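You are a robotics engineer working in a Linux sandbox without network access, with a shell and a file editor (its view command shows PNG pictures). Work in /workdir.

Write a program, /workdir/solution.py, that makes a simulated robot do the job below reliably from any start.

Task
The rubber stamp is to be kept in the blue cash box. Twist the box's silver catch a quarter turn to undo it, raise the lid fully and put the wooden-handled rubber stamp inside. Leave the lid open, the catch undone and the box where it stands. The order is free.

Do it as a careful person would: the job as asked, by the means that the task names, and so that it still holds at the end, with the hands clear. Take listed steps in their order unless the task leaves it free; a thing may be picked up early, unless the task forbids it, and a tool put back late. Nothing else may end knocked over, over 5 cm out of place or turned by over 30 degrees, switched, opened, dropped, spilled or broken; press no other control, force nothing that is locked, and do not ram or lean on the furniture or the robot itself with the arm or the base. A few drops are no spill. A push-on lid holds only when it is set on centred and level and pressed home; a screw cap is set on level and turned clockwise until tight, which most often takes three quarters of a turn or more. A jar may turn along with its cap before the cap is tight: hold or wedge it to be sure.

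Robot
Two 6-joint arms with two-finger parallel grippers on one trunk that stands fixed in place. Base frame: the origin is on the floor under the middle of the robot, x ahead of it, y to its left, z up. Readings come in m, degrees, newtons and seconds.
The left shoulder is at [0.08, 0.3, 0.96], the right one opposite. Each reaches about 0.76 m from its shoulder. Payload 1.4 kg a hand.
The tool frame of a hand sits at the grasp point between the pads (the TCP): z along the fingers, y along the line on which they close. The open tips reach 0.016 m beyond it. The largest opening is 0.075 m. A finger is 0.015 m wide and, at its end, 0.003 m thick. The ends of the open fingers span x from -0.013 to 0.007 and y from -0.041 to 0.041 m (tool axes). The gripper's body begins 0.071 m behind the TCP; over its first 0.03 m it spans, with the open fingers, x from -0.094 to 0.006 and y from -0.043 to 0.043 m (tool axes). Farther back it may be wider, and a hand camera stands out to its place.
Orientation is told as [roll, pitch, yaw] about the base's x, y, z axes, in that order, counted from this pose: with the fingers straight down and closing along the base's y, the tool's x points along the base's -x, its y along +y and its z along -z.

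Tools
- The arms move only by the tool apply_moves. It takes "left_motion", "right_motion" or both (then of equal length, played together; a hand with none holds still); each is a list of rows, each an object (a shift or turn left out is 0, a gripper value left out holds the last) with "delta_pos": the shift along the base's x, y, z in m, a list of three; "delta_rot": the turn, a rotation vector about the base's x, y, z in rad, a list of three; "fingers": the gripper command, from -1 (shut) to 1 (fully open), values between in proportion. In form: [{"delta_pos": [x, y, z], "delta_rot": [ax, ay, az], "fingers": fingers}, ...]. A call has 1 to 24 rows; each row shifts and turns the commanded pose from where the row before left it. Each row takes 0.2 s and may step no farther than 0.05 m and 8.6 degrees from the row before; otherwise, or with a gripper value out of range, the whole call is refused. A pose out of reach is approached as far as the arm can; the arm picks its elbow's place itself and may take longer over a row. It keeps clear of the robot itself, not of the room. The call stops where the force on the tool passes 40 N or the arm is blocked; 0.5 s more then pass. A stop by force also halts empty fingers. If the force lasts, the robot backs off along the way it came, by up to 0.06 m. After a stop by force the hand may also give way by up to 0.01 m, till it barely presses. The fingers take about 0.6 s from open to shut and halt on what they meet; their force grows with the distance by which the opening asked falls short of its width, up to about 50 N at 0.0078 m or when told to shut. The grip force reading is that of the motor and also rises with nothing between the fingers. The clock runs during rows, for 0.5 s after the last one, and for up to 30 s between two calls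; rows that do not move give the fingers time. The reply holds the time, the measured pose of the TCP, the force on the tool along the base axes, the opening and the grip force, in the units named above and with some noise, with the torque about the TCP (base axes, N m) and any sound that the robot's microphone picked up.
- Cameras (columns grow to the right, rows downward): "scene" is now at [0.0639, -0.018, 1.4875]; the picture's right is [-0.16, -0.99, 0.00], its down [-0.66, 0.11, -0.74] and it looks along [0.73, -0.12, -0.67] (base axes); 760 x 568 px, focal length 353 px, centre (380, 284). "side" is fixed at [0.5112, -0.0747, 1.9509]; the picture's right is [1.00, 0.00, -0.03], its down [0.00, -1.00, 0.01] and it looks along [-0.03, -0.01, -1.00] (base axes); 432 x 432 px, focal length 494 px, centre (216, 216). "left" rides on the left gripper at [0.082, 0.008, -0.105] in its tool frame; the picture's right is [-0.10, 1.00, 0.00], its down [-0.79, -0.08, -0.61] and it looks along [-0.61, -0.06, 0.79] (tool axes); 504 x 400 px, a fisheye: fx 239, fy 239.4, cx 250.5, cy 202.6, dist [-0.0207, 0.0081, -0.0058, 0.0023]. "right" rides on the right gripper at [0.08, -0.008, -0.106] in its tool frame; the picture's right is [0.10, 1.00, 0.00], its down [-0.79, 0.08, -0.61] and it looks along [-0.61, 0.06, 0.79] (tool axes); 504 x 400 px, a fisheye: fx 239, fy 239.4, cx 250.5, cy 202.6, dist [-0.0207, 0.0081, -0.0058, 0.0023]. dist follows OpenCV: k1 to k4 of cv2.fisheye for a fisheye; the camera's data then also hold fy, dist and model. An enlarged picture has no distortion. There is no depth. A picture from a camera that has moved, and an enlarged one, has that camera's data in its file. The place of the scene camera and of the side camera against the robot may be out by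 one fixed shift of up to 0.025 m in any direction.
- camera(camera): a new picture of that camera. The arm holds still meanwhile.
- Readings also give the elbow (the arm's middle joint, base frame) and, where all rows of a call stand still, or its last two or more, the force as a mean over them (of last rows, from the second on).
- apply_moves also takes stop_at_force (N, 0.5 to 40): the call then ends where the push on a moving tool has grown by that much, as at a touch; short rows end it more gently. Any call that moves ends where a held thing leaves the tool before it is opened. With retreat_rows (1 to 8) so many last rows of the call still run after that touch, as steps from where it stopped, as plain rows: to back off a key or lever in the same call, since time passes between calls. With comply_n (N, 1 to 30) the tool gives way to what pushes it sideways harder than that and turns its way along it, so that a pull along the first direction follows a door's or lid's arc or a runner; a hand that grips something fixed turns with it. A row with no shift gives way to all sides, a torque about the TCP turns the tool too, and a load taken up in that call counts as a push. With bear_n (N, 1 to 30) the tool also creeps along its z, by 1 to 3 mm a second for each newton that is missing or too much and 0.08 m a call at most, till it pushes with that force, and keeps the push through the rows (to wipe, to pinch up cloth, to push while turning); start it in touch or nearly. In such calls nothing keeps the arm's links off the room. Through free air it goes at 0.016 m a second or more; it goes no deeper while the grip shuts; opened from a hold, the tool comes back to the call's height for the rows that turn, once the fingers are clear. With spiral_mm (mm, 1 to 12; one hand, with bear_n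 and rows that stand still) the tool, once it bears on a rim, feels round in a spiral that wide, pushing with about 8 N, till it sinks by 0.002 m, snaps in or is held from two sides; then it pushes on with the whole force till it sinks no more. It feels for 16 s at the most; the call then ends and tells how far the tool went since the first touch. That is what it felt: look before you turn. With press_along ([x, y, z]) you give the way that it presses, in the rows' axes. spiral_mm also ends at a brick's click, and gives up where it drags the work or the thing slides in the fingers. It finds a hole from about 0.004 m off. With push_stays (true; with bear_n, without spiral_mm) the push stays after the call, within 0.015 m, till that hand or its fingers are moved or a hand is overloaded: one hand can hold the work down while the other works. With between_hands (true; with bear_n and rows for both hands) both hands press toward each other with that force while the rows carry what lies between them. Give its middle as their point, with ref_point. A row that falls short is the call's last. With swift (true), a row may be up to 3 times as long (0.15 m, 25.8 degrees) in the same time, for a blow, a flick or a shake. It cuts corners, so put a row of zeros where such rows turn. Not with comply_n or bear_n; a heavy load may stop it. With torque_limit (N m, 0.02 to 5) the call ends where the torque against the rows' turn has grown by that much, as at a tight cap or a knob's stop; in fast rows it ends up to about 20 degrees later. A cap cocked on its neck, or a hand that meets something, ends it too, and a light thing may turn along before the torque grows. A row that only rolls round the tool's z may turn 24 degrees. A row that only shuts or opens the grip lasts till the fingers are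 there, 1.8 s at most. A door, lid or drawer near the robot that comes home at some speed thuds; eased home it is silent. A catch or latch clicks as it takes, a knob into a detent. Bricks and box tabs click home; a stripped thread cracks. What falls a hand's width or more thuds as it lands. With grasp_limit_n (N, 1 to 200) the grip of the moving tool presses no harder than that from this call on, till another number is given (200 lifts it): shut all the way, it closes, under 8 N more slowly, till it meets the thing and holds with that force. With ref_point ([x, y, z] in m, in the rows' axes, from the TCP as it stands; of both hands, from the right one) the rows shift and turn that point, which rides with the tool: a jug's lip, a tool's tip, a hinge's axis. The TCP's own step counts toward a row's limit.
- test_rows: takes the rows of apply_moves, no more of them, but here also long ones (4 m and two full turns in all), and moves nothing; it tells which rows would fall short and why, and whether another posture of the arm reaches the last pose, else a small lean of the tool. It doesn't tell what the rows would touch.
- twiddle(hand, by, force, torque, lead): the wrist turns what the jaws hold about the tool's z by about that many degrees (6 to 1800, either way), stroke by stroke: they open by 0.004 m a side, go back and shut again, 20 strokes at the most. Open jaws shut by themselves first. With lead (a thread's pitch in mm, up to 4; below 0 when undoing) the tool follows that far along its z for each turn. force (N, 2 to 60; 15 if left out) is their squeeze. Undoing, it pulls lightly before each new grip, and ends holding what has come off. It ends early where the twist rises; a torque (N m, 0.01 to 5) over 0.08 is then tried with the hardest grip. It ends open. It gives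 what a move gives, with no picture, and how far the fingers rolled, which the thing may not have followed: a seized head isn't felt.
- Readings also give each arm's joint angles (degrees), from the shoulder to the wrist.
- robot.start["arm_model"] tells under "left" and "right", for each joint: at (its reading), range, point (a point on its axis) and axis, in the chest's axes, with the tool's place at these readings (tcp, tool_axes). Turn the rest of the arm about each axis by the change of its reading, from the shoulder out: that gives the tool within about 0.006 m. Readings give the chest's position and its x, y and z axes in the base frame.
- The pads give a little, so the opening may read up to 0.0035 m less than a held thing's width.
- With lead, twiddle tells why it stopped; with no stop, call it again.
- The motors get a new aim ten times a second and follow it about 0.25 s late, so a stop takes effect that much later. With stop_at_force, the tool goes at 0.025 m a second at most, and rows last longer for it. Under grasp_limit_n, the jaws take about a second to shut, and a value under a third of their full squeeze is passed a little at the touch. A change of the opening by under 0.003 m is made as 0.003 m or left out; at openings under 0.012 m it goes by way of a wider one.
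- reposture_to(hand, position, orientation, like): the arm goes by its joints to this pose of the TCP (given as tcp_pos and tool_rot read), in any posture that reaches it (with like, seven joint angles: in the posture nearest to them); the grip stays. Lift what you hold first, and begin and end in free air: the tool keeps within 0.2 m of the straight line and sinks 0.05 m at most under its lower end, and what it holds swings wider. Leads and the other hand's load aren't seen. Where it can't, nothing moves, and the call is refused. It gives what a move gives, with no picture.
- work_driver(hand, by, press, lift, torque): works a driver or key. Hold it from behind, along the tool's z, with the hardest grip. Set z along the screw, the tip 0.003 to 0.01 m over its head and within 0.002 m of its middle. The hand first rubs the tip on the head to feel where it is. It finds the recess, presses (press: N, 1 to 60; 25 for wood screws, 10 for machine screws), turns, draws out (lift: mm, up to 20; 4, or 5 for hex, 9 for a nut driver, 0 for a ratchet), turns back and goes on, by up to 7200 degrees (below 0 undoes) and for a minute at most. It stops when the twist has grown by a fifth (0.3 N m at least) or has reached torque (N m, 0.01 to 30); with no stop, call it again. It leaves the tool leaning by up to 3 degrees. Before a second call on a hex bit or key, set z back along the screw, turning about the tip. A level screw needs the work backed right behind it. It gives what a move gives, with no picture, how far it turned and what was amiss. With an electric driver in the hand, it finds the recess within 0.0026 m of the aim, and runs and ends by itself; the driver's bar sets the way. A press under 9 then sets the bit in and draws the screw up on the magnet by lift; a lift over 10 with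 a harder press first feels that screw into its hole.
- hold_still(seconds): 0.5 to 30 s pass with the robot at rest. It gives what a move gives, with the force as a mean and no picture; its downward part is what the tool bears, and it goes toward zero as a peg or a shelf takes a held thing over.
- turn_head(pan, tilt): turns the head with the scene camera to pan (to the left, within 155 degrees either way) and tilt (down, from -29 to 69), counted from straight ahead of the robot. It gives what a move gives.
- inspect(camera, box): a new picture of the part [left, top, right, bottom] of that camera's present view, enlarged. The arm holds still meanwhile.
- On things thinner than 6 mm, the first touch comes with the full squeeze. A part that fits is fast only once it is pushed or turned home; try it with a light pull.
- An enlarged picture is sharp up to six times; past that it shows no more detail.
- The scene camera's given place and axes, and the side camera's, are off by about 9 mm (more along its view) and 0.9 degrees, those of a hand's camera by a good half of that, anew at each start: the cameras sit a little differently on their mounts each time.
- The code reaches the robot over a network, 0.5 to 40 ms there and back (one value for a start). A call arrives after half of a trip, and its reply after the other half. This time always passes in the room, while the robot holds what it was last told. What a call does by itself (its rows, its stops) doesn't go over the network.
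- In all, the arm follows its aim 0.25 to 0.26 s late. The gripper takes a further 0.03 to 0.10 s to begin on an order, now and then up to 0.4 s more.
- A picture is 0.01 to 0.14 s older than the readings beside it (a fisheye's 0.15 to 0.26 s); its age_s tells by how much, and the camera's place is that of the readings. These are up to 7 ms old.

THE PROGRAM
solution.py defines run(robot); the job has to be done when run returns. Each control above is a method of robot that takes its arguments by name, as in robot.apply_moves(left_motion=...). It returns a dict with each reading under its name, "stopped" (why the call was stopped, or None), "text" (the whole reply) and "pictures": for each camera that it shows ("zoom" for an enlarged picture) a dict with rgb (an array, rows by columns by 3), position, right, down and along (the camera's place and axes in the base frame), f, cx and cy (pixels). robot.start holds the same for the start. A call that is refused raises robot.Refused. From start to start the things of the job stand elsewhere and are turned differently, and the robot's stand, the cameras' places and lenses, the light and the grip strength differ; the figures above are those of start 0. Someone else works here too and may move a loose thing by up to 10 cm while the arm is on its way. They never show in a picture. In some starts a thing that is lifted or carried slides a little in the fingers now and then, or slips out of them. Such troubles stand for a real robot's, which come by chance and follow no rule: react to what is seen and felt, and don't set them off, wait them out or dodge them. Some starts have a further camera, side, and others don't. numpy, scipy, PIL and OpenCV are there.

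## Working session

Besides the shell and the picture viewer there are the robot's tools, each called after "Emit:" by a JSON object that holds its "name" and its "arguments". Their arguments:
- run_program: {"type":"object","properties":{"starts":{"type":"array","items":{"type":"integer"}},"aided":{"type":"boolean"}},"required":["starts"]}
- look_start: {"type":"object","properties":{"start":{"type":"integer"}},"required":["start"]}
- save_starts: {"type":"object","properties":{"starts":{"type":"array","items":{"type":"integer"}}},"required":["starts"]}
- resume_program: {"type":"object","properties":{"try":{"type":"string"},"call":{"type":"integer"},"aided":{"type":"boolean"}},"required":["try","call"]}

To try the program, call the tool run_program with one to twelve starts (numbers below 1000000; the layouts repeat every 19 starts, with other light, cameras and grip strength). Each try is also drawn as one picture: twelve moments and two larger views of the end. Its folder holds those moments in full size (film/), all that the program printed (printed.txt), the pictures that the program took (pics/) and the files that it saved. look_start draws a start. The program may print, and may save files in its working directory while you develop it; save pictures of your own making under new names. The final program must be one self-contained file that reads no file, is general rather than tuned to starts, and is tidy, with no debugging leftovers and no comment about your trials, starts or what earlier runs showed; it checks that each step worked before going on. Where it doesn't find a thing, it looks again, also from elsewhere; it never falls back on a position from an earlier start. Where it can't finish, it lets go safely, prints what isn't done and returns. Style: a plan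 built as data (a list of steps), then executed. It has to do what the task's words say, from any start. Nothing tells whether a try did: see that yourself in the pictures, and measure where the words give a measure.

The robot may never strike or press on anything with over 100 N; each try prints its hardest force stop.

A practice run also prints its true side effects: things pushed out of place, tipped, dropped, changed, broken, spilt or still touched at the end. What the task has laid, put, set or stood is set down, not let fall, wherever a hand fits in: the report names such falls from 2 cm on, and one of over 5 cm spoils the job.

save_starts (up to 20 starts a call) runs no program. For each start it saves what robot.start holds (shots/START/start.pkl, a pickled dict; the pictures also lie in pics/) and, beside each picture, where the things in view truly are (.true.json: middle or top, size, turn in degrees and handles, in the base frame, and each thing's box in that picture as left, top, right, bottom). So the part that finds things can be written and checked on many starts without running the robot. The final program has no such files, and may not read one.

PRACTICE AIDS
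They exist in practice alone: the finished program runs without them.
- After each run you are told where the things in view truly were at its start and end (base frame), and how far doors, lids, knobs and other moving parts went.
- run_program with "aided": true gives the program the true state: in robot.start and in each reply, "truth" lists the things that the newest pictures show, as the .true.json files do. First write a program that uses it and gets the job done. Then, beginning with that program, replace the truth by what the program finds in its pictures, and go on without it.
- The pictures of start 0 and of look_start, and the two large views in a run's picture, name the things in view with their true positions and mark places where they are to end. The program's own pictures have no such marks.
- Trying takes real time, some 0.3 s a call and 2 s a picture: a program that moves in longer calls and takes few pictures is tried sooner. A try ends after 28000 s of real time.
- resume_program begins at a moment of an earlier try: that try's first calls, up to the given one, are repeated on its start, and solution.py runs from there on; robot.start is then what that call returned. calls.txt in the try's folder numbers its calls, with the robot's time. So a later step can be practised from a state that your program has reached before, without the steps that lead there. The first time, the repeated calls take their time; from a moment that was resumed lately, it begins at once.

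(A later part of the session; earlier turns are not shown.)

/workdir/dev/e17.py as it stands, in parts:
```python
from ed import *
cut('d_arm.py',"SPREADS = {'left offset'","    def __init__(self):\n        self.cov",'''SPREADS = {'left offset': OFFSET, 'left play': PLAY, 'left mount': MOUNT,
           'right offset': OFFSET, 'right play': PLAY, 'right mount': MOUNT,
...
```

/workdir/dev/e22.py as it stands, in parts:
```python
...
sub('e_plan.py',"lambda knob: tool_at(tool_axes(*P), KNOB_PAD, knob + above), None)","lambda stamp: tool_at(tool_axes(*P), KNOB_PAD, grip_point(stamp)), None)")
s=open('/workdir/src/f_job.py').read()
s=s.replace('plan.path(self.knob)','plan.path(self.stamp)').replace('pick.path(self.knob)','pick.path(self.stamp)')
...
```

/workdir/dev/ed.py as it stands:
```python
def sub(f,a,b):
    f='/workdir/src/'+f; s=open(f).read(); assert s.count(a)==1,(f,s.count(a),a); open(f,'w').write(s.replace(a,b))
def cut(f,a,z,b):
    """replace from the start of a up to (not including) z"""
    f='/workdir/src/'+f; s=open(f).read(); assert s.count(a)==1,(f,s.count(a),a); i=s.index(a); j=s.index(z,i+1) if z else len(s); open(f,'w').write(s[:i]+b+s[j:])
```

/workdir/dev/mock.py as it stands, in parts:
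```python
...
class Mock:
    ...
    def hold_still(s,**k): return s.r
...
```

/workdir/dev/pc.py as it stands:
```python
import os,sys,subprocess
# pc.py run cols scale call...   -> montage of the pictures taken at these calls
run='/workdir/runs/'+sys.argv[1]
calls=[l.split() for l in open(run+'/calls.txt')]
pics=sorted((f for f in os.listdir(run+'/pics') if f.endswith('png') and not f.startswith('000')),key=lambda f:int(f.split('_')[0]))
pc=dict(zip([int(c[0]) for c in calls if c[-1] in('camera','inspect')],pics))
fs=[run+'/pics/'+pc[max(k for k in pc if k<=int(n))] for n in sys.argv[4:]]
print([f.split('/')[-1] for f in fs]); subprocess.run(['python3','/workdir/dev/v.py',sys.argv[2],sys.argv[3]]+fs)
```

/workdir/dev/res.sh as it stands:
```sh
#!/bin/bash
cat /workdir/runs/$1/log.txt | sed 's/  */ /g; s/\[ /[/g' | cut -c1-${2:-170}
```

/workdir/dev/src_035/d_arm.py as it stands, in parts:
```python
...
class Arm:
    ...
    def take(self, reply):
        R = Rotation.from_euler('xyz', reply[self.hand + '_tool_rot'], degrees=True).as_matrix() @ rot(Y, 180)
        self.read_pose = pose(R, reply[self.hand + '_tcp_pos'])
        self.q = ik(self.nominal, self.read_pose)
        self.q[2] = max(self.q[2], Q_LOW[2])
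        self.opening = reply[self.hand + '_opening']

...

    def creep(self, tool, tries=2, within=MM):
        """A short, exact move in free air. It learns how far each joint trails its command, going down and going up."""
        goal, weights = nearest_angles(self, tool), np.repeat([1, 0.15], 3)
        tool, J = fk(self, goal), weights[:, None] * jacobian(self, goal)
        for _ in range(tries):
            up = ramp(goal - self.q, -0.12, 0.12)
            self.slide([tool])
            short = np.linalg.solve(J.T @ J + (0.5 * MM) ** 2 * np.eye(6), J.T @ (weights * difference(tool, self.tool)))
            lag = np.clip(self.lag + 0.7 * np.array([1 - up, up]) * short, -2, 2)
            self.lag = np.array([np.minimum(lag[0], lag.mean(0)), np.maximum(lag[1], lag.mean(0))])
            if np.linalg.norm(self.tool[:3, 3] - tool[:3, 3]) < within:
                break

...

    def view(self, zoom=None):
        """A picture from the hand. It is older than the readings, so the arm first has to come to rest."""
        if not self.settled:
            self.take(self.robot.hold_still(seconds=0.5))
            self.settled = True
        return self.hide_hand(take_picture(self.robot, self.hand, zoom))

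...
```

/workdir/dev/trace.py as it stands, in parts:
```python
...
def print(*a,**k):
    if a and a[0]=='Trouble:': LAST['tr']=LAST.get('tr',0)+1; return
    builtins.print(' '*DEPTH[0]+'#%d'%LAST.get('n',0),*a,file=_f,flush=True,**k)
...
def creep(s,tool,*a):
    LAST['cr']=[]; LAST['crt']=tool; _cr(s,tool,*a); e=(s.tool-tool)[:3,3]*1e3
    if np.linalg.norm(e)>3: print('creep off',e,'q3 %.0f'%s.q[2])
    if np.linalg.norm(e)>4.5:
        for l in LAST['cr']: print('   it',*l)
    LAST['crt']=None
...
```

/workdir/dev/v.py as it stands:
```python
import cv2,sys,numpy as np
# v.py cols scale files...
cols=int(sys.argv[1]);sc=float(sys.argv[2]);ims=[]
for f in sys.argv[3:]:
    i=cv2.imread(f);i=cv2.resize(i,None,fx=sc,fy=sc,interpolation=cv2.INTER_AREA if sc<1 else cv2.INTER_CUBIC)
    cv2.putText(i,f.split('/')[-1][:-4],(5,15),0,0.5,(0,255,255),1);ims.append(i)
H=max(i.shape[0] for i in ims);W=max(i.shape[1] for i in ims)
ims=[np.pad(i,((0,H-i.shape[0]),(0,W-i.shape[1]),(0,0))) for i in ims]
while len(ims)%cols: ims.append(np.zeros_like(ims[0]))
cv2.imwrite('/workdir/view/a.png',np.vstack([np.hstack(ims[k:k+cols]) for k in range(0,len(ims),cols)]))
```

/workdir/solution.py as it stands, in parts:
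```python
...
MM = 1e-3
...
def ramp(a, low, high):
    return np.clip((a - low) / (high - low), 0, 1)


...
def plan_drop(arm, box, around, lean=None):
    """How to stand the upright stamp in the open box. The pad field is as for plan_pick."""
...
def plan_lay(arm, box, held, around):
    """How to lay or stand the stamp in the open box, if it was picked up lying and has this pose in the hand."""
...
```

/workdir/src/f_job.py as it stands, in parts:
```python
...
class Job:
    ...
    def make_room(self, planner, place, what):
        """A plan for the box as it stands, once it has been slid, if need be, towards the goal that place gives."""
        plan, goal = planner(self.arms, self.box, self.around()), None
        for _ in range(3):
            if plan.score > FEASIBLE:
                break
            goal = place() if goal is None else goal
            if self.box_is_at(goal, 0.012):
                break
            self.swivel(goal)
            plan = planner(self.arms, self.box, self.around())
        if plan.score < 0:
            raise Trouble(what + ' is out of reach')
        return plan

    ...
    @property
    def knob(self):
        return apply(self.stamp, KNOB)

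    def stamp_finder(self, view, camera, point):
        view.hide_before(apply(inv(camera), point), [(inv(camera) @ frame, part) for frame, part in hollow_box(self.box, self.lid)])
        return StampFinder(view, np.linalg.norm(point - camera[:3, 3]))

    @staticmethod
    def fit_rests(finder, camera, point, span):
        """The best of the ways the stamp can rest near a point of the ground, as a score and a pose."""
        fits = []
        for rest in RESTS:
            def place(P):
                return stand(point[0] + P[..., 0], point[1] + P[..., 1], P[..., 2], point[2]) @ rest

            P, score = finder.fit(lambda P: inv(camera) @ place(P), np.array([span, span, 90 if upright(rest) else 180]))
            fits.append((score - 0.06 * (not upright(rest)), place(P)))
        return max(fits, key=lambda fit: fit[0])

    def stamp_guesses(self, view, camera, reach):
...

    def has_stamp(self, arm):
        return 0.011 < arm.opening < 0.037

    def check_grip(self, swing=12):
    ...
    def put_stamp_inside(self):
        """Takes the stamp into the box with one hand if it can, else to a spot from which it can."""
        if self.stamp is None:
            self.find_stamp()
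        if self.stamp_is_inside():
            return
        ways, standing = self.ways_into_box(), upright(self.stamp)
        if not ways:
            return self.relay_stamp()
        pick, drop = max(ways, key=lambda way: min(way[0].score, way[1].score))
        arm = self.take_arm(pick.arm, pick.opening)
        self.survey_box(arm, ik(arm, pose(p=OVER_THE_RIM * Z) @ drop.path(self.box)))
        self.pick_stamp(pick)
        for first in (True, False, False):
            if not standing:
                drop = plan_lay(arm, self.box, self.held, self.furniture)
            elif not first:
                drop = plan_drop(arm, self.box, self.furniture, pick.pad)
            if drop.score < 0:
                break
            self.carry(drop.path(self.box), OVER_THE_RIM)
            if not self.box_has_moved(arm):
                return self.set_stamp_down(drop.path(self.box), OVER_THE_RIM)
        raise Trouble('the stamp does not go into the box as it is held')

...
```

Emit:
{"name": "run_program", "arguments": {"starts": [82,83,79,66,38], "aided": true}}

```text
start 82: the program ran to its end; ended at 195 s after 136 calls; force stops 0; side effects: none; picture: runs/037_start82/film.png
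truly, at the start (base frame, m): cash box catch middle [0.495, 0.079, 0.937], turned to 0.0 degrees (shut 0.0, open 90.0); cash box lid middle [0.587, 0.087, 0.976], turned to -0.0 degrees (shut 0.0, open 105.0); rubber stamp middle [0.584, -0.161, 0.939], turned 138.0 degrees; cash box middle [0.591, 0.09, 0.927], turned 8.0 degrees; stock card middle [0.57, 0.34, 0.9], turned -90.0 degrees; top side drawer unit drawer middle [0.712, 0.15, 0.773], slid to 0.0 (shut 0.0, open 0.475); ink pad middle [0.76, 0.25, 0.908], turned 0.0 degrees; coin middle [0.78, -0.24, 0.901], turned 60.0 degrees; coin middle [0.78, -0.2, 0.901], turned 30.0 degrees; coin middle [0.78, -0.16, 0.901], turned 0.0 degrees; microfibre cloth middle [0.701, -0.579, 0.903], its own corners [[0.531, -0.745, 0.903], [0.855, -0.747, 0.904], [0.863, -0.424, 0.903], [0.54, -0.422, 0.905]], 100% lying open; second side drawer unit drawer middle [0.712, 0.15, 0.619], slid to 0.0 (shut 0.0, open 0.475); side cupboard door middle [0.515, -0.452, 0.485], turned to 0.0 degrees (shut 0.0, open 108.0)
truly, at the end (base frame, m): cash box catch middle [0.5, 0.078, 0.927], turned to 90.0 degrees (shut 0.0, open 90.0); cash box lid middle [0.725, 0.107, 1.038], turned to 105.0 degrees (shut 0.0, open 105.0); rubber stamp middle [0.579, 0.014, 0.943], turned -176.0 degrees; cash box middle [0.596, 0.088, 0.927], turned 10.0 degrees; stock card middle [0.57, 0.34, 0.9], turned -90.0 degrees; microfibre cloth middle [0.701, -0.579, 0.903], its own corners [[0.531, -0.745, 0.903], [0.855, -0.747, 0.904], [0.863, -0.424, 0.903], [0.54, -0.422, 0.905]], 100% lying open
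truly, parts that move: cash box catch turns from 0 (shut) to 90 (open) degrees: 0 at the start, 0 to 90 on the way, 90 at the end; cash box lid turns from 0 (shut) to 105 (open) degrees: -0 at the start, -0 to 105 on the way, 105 at the end; top side drawer unit drawer slides from 0 (shut) to 475 (open) mm: 0 at the start, 0 to 0 on the way, 0 at the end; second side drawer unit drawer slides from 0 (shut) to 475 (open) mm: 0 at the start, 0 to 0 on the way, 0 at the end; side cupboard door turns from 0 (shut) to 108 (open) degrees: 0 at the start, 0 to 0 on the way, 0 at the end; stapler arm turns from 0 (shut) to 9 (open) degrees: -0 at the start, -0 to -0 on the way, -0 at the end

start 83: the program ran to its end; ended at 187 s after 140 calls; force stops 0; side effects: none; picture: runs/037_start83/film.png
truly, at the start (base frame, m): cash box catch middle [0.521, -0.063, 0.937], turned to 0.0 degrees (shut 0.0, open 90.0); cash box lid middle [0.609, -0.034, 0.976], turned to -0.0 degrees (shut 0.0, open 105.0); rubber stamp middle [0.676, -0.27, 0.939], turned 120.0 degrees; cash box middle [0.612, -0.03, 0.927], turned 21.0 degrees; stock card middle [0.57, 0.34, 0.9], turned -90.0 degrees; top side drawer unit drawer middle [0.712, 0.15, 0.773], slid to 0.0 (shut 0.0, open 0.475); ink pad middle [0.76, 0.25, 0.908], turned 0.0 degrees; coin middle [0.78, -0.24, 0.901], turned 60.0 degrees; coin middle [0.78, -0.2, 0.901], turned 30.0 degrees; coin middle [0.78, -0.16, 0.901], turned 0.0 degrees; microfibre cloth middle [0.701, -0.579, 0.903], its own corners [[0.531, -0.745, 0.903], [0.855, -0.747, 0.904], [0.863, -0.424, 0.903], [0.54, -0.422, 0.905]], 100% lying open; side cupboard door middle [0.515, -0.452, 0.485], turned to 0.0 degrees (shut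 0.0, open 108.0); second side drawer unit drawer middle [0.712, 0.15, 0.619], slid to 0.0 (shut 0.0, open 0.475)
truly, at the end (base frame, m): cash box catch middle [0.523, -0.056, 0.927], turned to 90.0 degrees (shut 0.0, open 90.0); cash box lid middle [0.738, 0.015, 1.038], turned to 105.0 degrees (shut 0.0, open 105.0); rubber stamp middle [0.61, -0.03, 0.943], turned 141.0 degrees; cash box middle [0.616, -0.029, 0.927], turned 21.0 degrees; stock card middle [0.57, 0.34, 0.9], turned -90.0 degrees
truly, parts that move: cash box catch turns from 0 (shut) to 90 (open) degrees: 0 at the start, 0 to 90 on the way, 90 at the end; cash box lid turns from 0 (shut) to 105 (open) degrees: -0 at the start, -0 to 105 on the way, 105 at the end; top side drawer unit drawer slides from 0 (shut) to 475 (open) mm: 0 at the start, 0 to 0 on the way, 0 at the end; side cupboard door turns from 0 (shut) to 108 (open) degrees: 0 at the start, 0 to 0 on the way, 0 at the end; second side drawer unit drawer slides from 0 (shut) to 475 (open) mm: 0 at the start, 0 to 0 on the way, 0 at the end; stapler arm turns from 0 (shut) to 9 (open) degrees: -0 at the start, -0 to -0 on the way, -0 at the end

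start 79: the program ran to its end; ended at 263 s after 173 calls; force stops 0; side effects: none; picture: runs/037_start79/film.png
truly, at the start (base frame, m): cash box catch middle [0.563, -0.026, 0.937], turned to 0.0 degrees (shut 0.0, open 90.0); cash box lid middle [0.623, -0.096, 0.976], turned to -0.0 degrees (shut 0.0, open 105.0); rubber stamp middle [0.829, -0.23, 0.939], turned 143.0 degrees; cash box middle [0.628, -0.097, 0.927], turned -46.0 degrees; stock card middle [0.57, 0.24, 0.9], turned -90.0 degrees; coin middle [0.78, -0.3, 0.901], turned 30.0 degrees; coin middle [0.78, -0.34, 0.901], turned 60.0 degrees; coin middle [0.78, -0.26, 0.901], turned 0.0 degrees; ink pad middle [0.76, 0.15, 0.908], turned 0.0 degrees; top side drawer unit drawer middle [0.712, 0.05, 0.773], slid to 0.0 (shut 0.0, open 0.475)
truly, at the end (base frame, m): cash box catch middle [0.566, -0.026, 0.927], turned to 90.0 degrees (shut 0.0, open 90.0); cash box lid middle [0.718, -0.194, 1.038], turned to 105.0 degrees (shut 0.0, open 105.0); rubber stamp middle [0.624, -0.099, 0.943], turned 116.0 degrees; cash box middle [0.629, -0.099, 0.927], turned -45.0 degrees; stock card middle [0.57, 0.24, 0.9], turned -90.0 degrees
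truly, parts that move: cash box catch turns from 0 (shut) to 90 (open) degrees: 0 at the start, 0 to 90 on the way, 90 at the end; cash box lid turns from 0 (shut) to 105 (open) degrees: -0 at the start, -0 to 105 on the way, 105 at the end; top side drawer unit drawer slides from 0 (shut) to 475 (open) mm: 0 at the start, 0 to 0 on the way, 0 at the end; stapler arm turns from 0 (shut) to 9 (open) degrees: -0 at the start, -0 to -0 on the way, -0 at the end; second side drawer unit drawer slides from 0 (shut) to 475 (open) mm: 0 at the start, 0 to 0 on the way, 0 at the end

start 66: the program ran to its end; ended at 433 s after 232 calls; force stops 0; side effects: none; picture: runs/037_start66/film.png
truly, at the start (base frame, m): cash box catch middle [0.678, -0.038, 0.937], turned to 0.0 degrees (shut 0.0, open 90.0); cash box lid middle [0.589, -0.063, 0.976], turned to -0.0 degrees (shut 0.0, open 105.0); rubber stamp middle [0.708, -0.31, 0.939], turned -100.0 degrees; cash box middle [0.586, -0.067, 0.927], turned -161.0 degrees; stock card middle [0.57, 0.34, 0.9], turned -90.0 degrees; top side drawer unit drawer middle [0.712, 0.15, 0.773], slid to 0.0 (shut 0.0, open 0.475); ink pad middle [0.76, 0.25, 0.908], turned 0.0 degrees; coin middle [0.78, -0.24, 0.901], turned 60.0 degrees; coin middle [0.78, -0.2, 0.901], turned 30.0 degrees; coin middle [0.78, -0.16, 0.901], turned 0.0 degrees; microfibre cloth middle [0.701, -0.579, 0.903], its own corners [[0.531, -0.745, 0.903], [0.855, -0.747, 0.904], [0.863, -0.424, 0.903], [0.54, -0.422, 0.905]], 100% lying open; second side drawer unit drawer middle [0.712, 0.15, 0.619], slid to 0.0 (shut 0.0, open 0.475); side cupboard door middle [0.515, -0.452, 0.485], turned to 0.0 degrees (shut 0.0, open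 108.0)
truly, at the end (base frame, m): cash box catch middle [0.678, -0.044, 0.927], turned to 90.0 degrees (shut 0.0, open 90.0); cash box lid middle [0.459, -0.103, 1.038], turned to 105.0 degrees (shut 0.0, open 105.0); rubber stamp middle [0.566, -0.046, 0.943], turned -92.0 degrees; cash box middle [0.584, -0.066, 0.927], turned -163.0 degrees; stock card middle [0.57, 0.34, 0.9], turned -90.0 degrees
truly, parts that move: cash box catch turns from 0 (shut) to 90 (open) degrees: 0 at the start, 0 to 90 on the way, 90 at the end; cash box lid turns from 0 (shut) to 105 (open) degrees: -0 at the start, -0 to 105 on the way, 105 at the end; top side drawer unit drawer slides from 0 (shut) to 475 (open) mm: 0 at the start, 0 to 0 on the way, 0 at the end; second side drawer unit drawer slides from 0 (shut) to 475 (open) mm: 0 at the start, 0 to 0 on the way, 0 at the end; side cupboard door turns from 0 (shut) to 108 (open) degrees: 0 at the start, 0 to 0 on the way, 0 at the end; stapler arm turns from 0 (shut) to 9 (open) degrees: -0 at the start, -0 to -0 on the way, -0 at the end

start 38: the program ran to its end; ended at 178 s after 132 calls; force stops 0; side effects: none; picture: runs/037_start38/film.png
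truly, at the start (base frame, m): cash box catch middle [0.503, -0.074, 0.937], turned to 0.0 degrees (shut 0.0, open 90.0); cash box lid middle [0.577, -0.018, 0.976], turned to -0.0 degrees (shut 0.0, open 105.0); rubber stamp middle [0.68, -0.287, 0.939], turned -57.0 degrees; cash box middle [0.578, -0.013, 0.927], turned 40.0 degrees; stock card middle [0.57, 0.34, 0.9], turned -90.0 degrees; top side drawer unit drawer middle [0.712, 0.15, 0.773], slid to 0.0 (shut 0.0, open 0.475); ink pad middle [0.76, 0.25, 0.908], turned 0.0 degrees; coin middle [0.78, -0.24, 0.901], turned 60.0 degrees; coin middle [0.78, -0.2, 0.901], turned 30.0 degrees; coin middle [0.78, -0.16, 0.901], turned 0.0 degrees; microfibre cloth middle [0.701, -0.579, 0.903], its own corners [[0.531, -0.745, 0.903], [0.855, -0.747, 0.904], [0.863, -0.424, 0.903], [0.54, -0.422, 0.905]], 100% lying open; side cupboard door middle [0.515, -0.452, 0.485], turned to 0.0 degrees (shut 0.0, open 108.0); second side drawer unit drawer middle [0.712, 0.15, 0.619], slid to 0.0 (shut 0.0, open 0.475)
truly, at the end (base frame, m): cash box catch middle [0.5, -0.068, 0.927], turned to 90.0 degrees (shut 0.0, open 90.0); cash box lid middle [0.679, 0.07, 1.038], turned to 105.0 degrees (shut 0.0, open 105.0); rubber stamp middle [0.582, -0.007, 0.943], turned -30.0 degrees; cash box middle [0.578, -0.012, 0.927], turned 40.0 degrees; stock card middle [0.57, 0.34, 0.9], turned -90.0 degrees; microfibre cloth middle [0.701, -0.579, 0.903], its own corners [[0.531, -0.745, 0.903], [0.855, -0.747, 0.904], [0.863, -0.424, 0.903], [0.54, -0.422, 0.905]], 100% lying open
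truly, parts that move: cash box catch turns from 0 (shut) to 90 (open) degrees: 0 at the start, 0 to 90 on the way, 90 at the end; cash box lid turns from 0 (shut) to 105 (open) degrees: -0 at the start, -0 to 105 on the way, 105 at the end; top side drawer unit drawer slides from 0 (shut) to 475 (open) mm: 0 at the start, 0 to 0 on the way, 0 at the end; side cupboard door turns from 0 (shut) to 108 (open) degrees: 0 at the start, 0 to 0 on the way, 0 at the end; second side drawer unit drawer slides from 0 (shut) to 475 (open) mm: 0 at the start, 0 to 0 on the way, 0 at the end; stapler arm turns from 0 (shut) to 9 (open) degrees: -0 at the start, -0 to -0 on the way, -0 at the end
```

```bash
cd /workdir; for s in 82 83 79 66 38; do echo "== $s"; ./dev/res.sh 037_start$s 150 | grep -E "FAULT |False|!|creep| it |moved True|spot_box|STOP|TEXT|END" | head -32; done
```

```text
== 82
 #16 spot_box True [597.5 93.9] 7.2 lid 0 
 #31 FAULT catch (-0.06, 0.04)
 #34 see_box l False 0.01 tip [-135.3 -10.5 87.4] moved [-0.1 -0.0 -0.1]
 #36 spot_box True [596.3 91.2] 7.7 lid 0 
 #36 box_has_moved True 
#36 undo_catch ! the box has been moved
 #38 spot_box True [596.4 91.3] 7.7 lid 0 
 #84 creep off [-1.4 2.6 -4.6] q3 101
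 #84 it [-1.8 0.4 -2.0] dq [-0.2 -0.1 0.5 -0.2 0.2 -0.1] cmd [0.4 0.6 -0.3 0.3 -0.4 0.4]
 #84 it [0.4 0.1 1.1] dq [0.0 -0.0 -0.2 0.2 0.1 -0.1] cmd [0.5 0.5 -0.7 0.3 -0.5 0.5]
 #84 it [0.3 -0.8 1.3] dq [-0.0 -0.0 -0.2 -0.1 0.0 0.2] cmd [0.1 0.1 0.5 -0.4 -0.4 0.4]
 #84 it [-1.4 2.6 -4.6] dq [0.1 -0.1 0.9 -0.3 -0.1 0.0] cmd [0.3 0.1 0.7 0.1 -0.2 -0.2]
 #96 spot_box True [600.7 89.1] 9.8 lid 105 
 #100 FAULT put_stamp_inside (0.03, -0.07)
 #119 see_box r False 0.12 tip [-31.9 -12.0 116.0] moved [-0.0 0.0 -0.0]
 #121 spot_box True [600.3 88.9] 9.5 lid 105 
 #121 box_has_moved True 
 #122 STOPPED stopped in row 5 (right hand): the held thing left the tool; the comma
 #122 lead STOP r 31 mm 17 deg [0.7 4.3 -13.1 8.7 0.4 17.7]
#122 put_stamp_inside ! stopped in row 5 (right hand): the held thing left the tool; the commanded pose is now the measured one
 #124 check_grip ! the stamp is not between the fingers
 #136 spot_box True [601.0 89.5] 9.8 lid 105 
#136 END T[c90 l105 box [0.596, 0.088] 10 st [0.579, 0.014, 0.943] t0] 365s cpu 40s
== 83
 #16 spot_box True [596.1 -34.8] 20.5 lid 0 
 #65 FAULT raise_lid (0.02, 0.07)
 #68 see_box r False 0.32 tip [-128.7 -69.7 69.0] moved [-0.0 -0.0 0.0]
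 #70 spot_box True [619.3 -30.5] 20.7 lid 0 
 #70 box_has_moved True 
#70 raise_lid ! the box has been moved
 #72 spot_box True [619.5 -30.4] 20.8 lid 0 
 #100 spot_box True [620.9 -28.8] 21.6 lid 105 
 #132 creep off [-1.3 0.2 -3.7] q3 58
 #140 spot_box True [620.2 -28.7] 21.5 lid 105 
#140 END T[c90 l105 box [0.616, -0.029] 21 st [0.61, -0.03, 0.943] t0] 353s cpu 30s
== 79
 #16 spot_box True [608.5 -108.0] -46.3 lid 0 
 #36 FAULT late (-0.05, -0.04)
 #40 pick_stamp ! the fingers have missed the stamp
 #43 spot_box True [634.4 -100.1] -46.3 lid 0 
 #53 creep off [0.3 0.8 3.6] q3 54
 #61 creep off [-3.4 0.6 2.8] q3 24
 #68 creep off [-1.4 0.8 -5.9] q3 91
 #68 it [-1.3 1.9 -8.5] dq [0.2 0.4 0.1 1.0 -0.2 0.1] cmd [-0.2 -0.8 0.5 -0.2 -0.3 0.3]
 #68 it [-1.4 0.8 -5.9] dq [0.0 0.1 0.2 0.8 0.1 0.1] cmd [-0.3 -1.0 -0.2 -0.8 0.3 -0.1]
 #133 spot_box True [633.6 -101.3] -45.6 lid 105 
 #144 creep off [0.4 -0.1 3.0] q3 49
 #160 creep off [0.0 0.2 -4.5] q3 25
 #165 creep off [-0.5 0.0 -4.4] q3 55
 #173 spot_box True [633.6 -101.3] -45.9 lid 105 
#173 END T[c90 l105 box [0.629, -0.099] -45 st [0.624, -0.099, 0.943] t0] 422s cpu 41s
== 66
 #16 spot_box True [604.1 -73.2] -161.4 lid 0 
 #68 FAULT swivel (0.05, 0.03)
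 #71 see_box r False 0.39 tip [1.6 162.3 35.8] moved [0.0 -0.0 -0.1]
 #73 spot_box True [590.1 -68.8] -161.1 lid 0 
 #73 box_has_moved True 
 #73 swivel ! the box has been moved
 #77 spot_box True [590.2 -68.7] -161.0 lid 0 
 #91 see_box r False 0.56 tip [1.9 160.3 35.7] moved [0.0 -0.1 -0.1]
 #107 spot_box True [591.7 -70.8] -139.7 lid 0 
 #119 creep off [0.1 0.6 3.6] q3 44
 #125 creep off [0.9 0.1 4.7] q3 44
 #125 it [0.7 0.2 2.5] dq [0.0 0.0 -0.3 -0.1 -0.0 0.1] cmd [-0.2 0.6 0.3 -0.5 0.2 0.1]
 #125 it [-0.2 0.6 -1.3] dq [0.0 -0.0 0.2 0.0 -0.0 -0.1] cmd [-0.1 -0.3 0.5 0.2 0.1 -0.3]
 #125 it [-0.4 0.4 -1.2] dq [0.0 -0.1 0.4 -0.0 0.0 0.0] cmd [-0.1 0.0 -0.3 -0.2 0.0 0.1]
 #125 it [0.9 0.1 4.7] dq [0.1 0.3 -1.4 0.7 -0.3 -0.0] cmd [-0.1 0.6 -0.4 -0.1 -0.1 -0.1]
 #169 spot_box True [590.2 -75.6] -139.1 lid 105 
 #196 spot_box True [585.6 -68.4] -162.3 lid 105 
 #224 creep off [0.1 1.6 -3.8] q3 57
 #232 spot_box True [585.5 -68.8] -162.3 lid 105 
#232 END T[c90 l105 box [0.584, -0.066] -163 st [0.566, -0.046, 0.943] t0] 931s cpu 173s
== 38
 #16 spot_box True [588.2 -2.0] 40.1 lid 0 
 #32 FAULT catch (0.05, 0.02)
 #35 see_box r False 0.07 tip [-138.5 -8.3 89.7] moved [-0.0 0.0 -0.1]
 #37 spot_box True [582.1 -11.8] 40.2 lid 0 
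 #37 box_has_moved True 
#37 undo_catch ! the box has been moved
 #39 spot_box True [582.1 -11.8] 40.3 lid 0 
 #96 spot_box True [582.5 -11.2] 40.9 lid 105 
 #124 creep off [-1.5 -1.0 -3.4] q3 70
 #132 spot_box True [581.7 -10.3] 40.6 lid 105 
#132 END T[c90 l105 box [0.578, -0.012] 40 st [0.582, -0.007, 0.943] t0] 350s cpu 34s
```

```bash
cd /workdir; ./dev/res.sh 037_start82 170 | sed -n '/FAULT put_stamp/,$p'; sed -n '115,130p' runs/037_start82/calls.txt; cat runs/037_start82/printed.txt | head; ls runs/037_start82 runs/037_start82/film; python3 dev/pc.py 037_start82 3 0.8 113 119 120 124 130 134
```

```text
 #100 FAULT put_stamp_inside (0.03, -0.07)
 #104 see_stamp 0.86 [590.2 -162.4 963.0] [0.584, -0.161, 0.939] 
 #108 see_stamp 0.90 [588.9 -160.9 963.0] [0.584, -0.161, 0.939] 
 #112 grip 30.0
 #115 check_grip 0.92 knob [-1.3 -0.0 0.5] up 1.00 op 30.0 
 #115 pick_stamp right score 14.0 lean [40.0 0.0] op 30.0 T[c90 l105 box [0.596, 0.088] 10 st [0.553, -0.17, 0.978] t1] 26s
 #119 see_box r False 0.12 tip [-31.9 -12.0 116.0] moved [-0.0 0.0 -0.0]
 #121 spot_box True [600.3 88.9] 9.5 lid 105 
 #121 box_has_moved True 
 #122 STOPPED stopped in row 5 (right hand): the held thing left the tool; the comma
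 #122 lead STOP r 31 mm 17 deg [0.7 4.3 -13.1 8.7 0.4 17.7]
#122 put_stamp_inside ! stopped in row 5 (right hand): the held thing left the tool; the commanded pose is now the measured one
 #124 check_grip ! the stamp is not between the fingers
 #128 refit_stamp 0.84 [633.4 17.9 917.0] up -0.3 
 #129 refit_stamp 0.19 [672.0 249.2 914.0] up -0.3 
 #133 refit_stamp 0.84 [588.2 16.2 966.0] up 1.0 
 #133 find_stamp [588.2 16.2 966.0] up 1.0 17s
#133 put_stamp_inside T[c90 l105 box [0.596, 0.088] 10 st [0.579, 0.014, 0.943] t0] 17s
 #136 spot_box True [601.0 89.5] 9.8 lid 105 
#136 Done: the catch is undone, the lid is up and the stamp is in the box.
#136 END T[c90 l105 box [0.596, 0.088] 10 st [0.579, 0.014, 0.943] t0] 365s cpu 40s
115 162.4 s camera
116 168.3 s apply_moves
117 169.3 s apply_moves
118 170.3 s hold_still
119 170.3 s camera
120 170.4 s inspect
121 170.6 s inspect
122 173.2 s apply_moves
123 178.0 s apply_moves
124 178.8 s apply_moves
125 181.5 s apply_moves
126 182.2 s reposture_to
127 182.2 s inspect
128 184.4 s inspect
129 184.8 s inspect
130 186.4 s apply_moves
runs/037_start82:
ca.pkl
calls.txt
film
film.png
log.txt
pics
printed.txt
solution.py

runs/037_start82/film:
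00_0s.png
01_11s.png
02_41s.png
03_55s.png
04_69s.png
05_89s.png
06_102s.png
07_122s.png
08_137s.png
09_152s.png
10_182s.png
11_195s.png
['128_right.png', '141_right.png', '142_zoom.png', '143_zoom.png', '152_zoom.png', '156_zoom.png']
```

View /workdir/view/a.png

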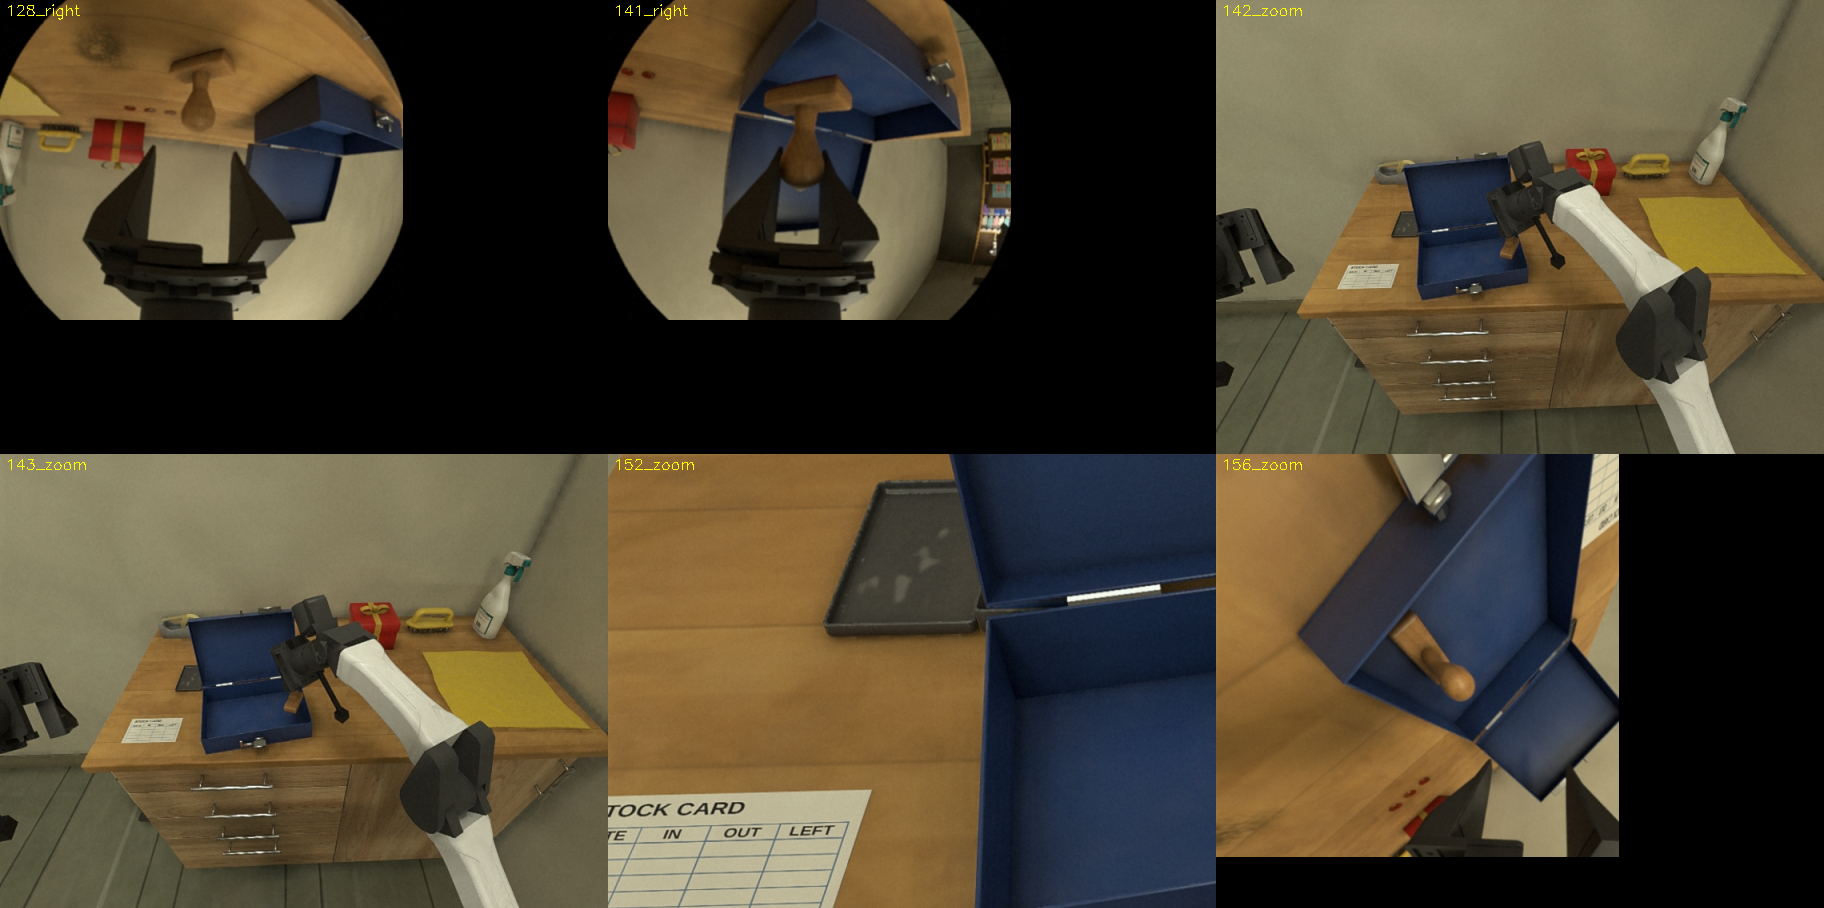

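```bash
cd /workdir/dev; cat > e23.py <<'E'
from ed import *
import re
sub('d_arm.py','def creep(self, tool, tries=2, within=MM):','def creep(self, tool, within=MM):')
sub('d_arm.py','''        for _ in range(tries):
            up = ramp(goal''','''        for patience in np.linspace(0, 3 * MM, 6):
            up = ramp(goal''')
sub('d_arm.py','tool[:3, 3]) < within:','tool[:3, 3]) < within + patience:')
f='/workdir/src/f_job.py'; s=open(f).read()
out=[]
for l in s.split('\n'):
    if '.creep(' in l:
        n=re.sub(r', [2-5](, [0-9.]+ \* MM)?\)$',lambda m:(m.group(1) or '')+')',l); print(l,'->',n); l=n
    out.append(l)
open(f,'w').write('\n'.join(out))
cut('f_job.py',"        for first in (True, False, False):","            if drop.score < 0:","""        for _ in range(3):
            if standing:
                drop = plan_drop(arm, self.box, self.furniture, pick.pad)
            else:
                drop = plan_lay(arm, self.box, self.held, self.furniture)
""")
sub('d_arm.py','''    def view(self, zoom=None):
        """A picture from the hand. It is older than the readings, so the arm first has to come to rest."""
        if not self.settled:
            self.take(self.robot.hold_still(seconds=0.5))
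            self.settled = True
''','''    def settle(self):
        if not self.settled:
            self.take(self.robot.hold_still(seconds=0.5))
            self.settled = True

    def view(self, zoom=None):
        """A picture from the hand. It is older than the readings, so the arm first has to come to rest."""
        self.settle()
''')
sub('f_job.py','''    def has_stamp(self, arm):
        return 0.011 < arm.opening < 0.037
''','''    @staticmethod
    def has_stamp(arm):
        arm.settle()
        return 0.011 < arm.opening < 0.037
''')
E
python3 e23.py; ./build.sh 2000 trace.py; python3 -m py_compile ../solution.py; python3 -c "
for L,b in zip((2,4,8,9,11,12,14,18),(211,1033,4507,9001,15013,22271,30011,41041)): print(b*19+L,end=', ')"
```

```text
            plan.arm.creep(plan.path(box, aim, 0, 0.005), 3, 2 * MM) ->             plan.arm.creep(plan.path(box, aim, 0, 0.005), 2 * MM)
        arm.creep(plan.path(self.box, top + 0.01 * Z), 3) ->         arm.creep(plan.path(self.box, top + 0.01 * Z))
            arm.creep(plan.path(self.box, top + 0.004 * Z), 4) ->             arm.creep(plan.path(self.box, top + 0.004 * Z))
        plan.arm.creep(plan.path(self.box, end + 0.008 * Z), 3) ->         plan.arm.creep(plan.path(self.box, end + 0.008 * Z))
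        arm.creep(plan.path(self.box, 0, 0.7 * OFF_THE_TAB), 3) ->         arm.creep(plan.path(self.box, 0, 0.7 * OFF_THE_TAB))
                arm.creep(plan.path(self.box, 0, share * OFF_THE_TAB), 4) ->                 arm.creep(plan.path(self.box, 0, share * OFF_THE_TAB))
        arm.creep(backed_off(plan.path(self.stamp)), 2, 2 * MM) ->         arm.creep(backed_off(plan.path(self.stamp)), 2 * MM)
        arm.creep(pose(p=-0.012 * tool[:3, 2] + 0.003 * Z) @ tool, 2, 2 * MM) ->         arm.creep(pose(p=-0.012 * tool[:3, 2] + 0.003 * Z) @ tool, 2 * MM)
        arm.creep(tool, 5, 1.5 * MM) ->         arm.creep(tool, 1.5 * MM)
        arm.creep(pose(p=height * Z) @ self.lowered(tool), 2, 3 * MM) ->         arm.creep(pose(p=height * Z) @ self.lowered(tool), 3 * MM)
        arm.creep(pose(p=0.005 * Z) @ tool, 2, 2 * MM) ->         arm.creep(pose(p=0.005 * Z) @ tool, 2 * MM)
4011, 19631, 85641, 171028, 285258, 423161, 570223, 779797, 
```

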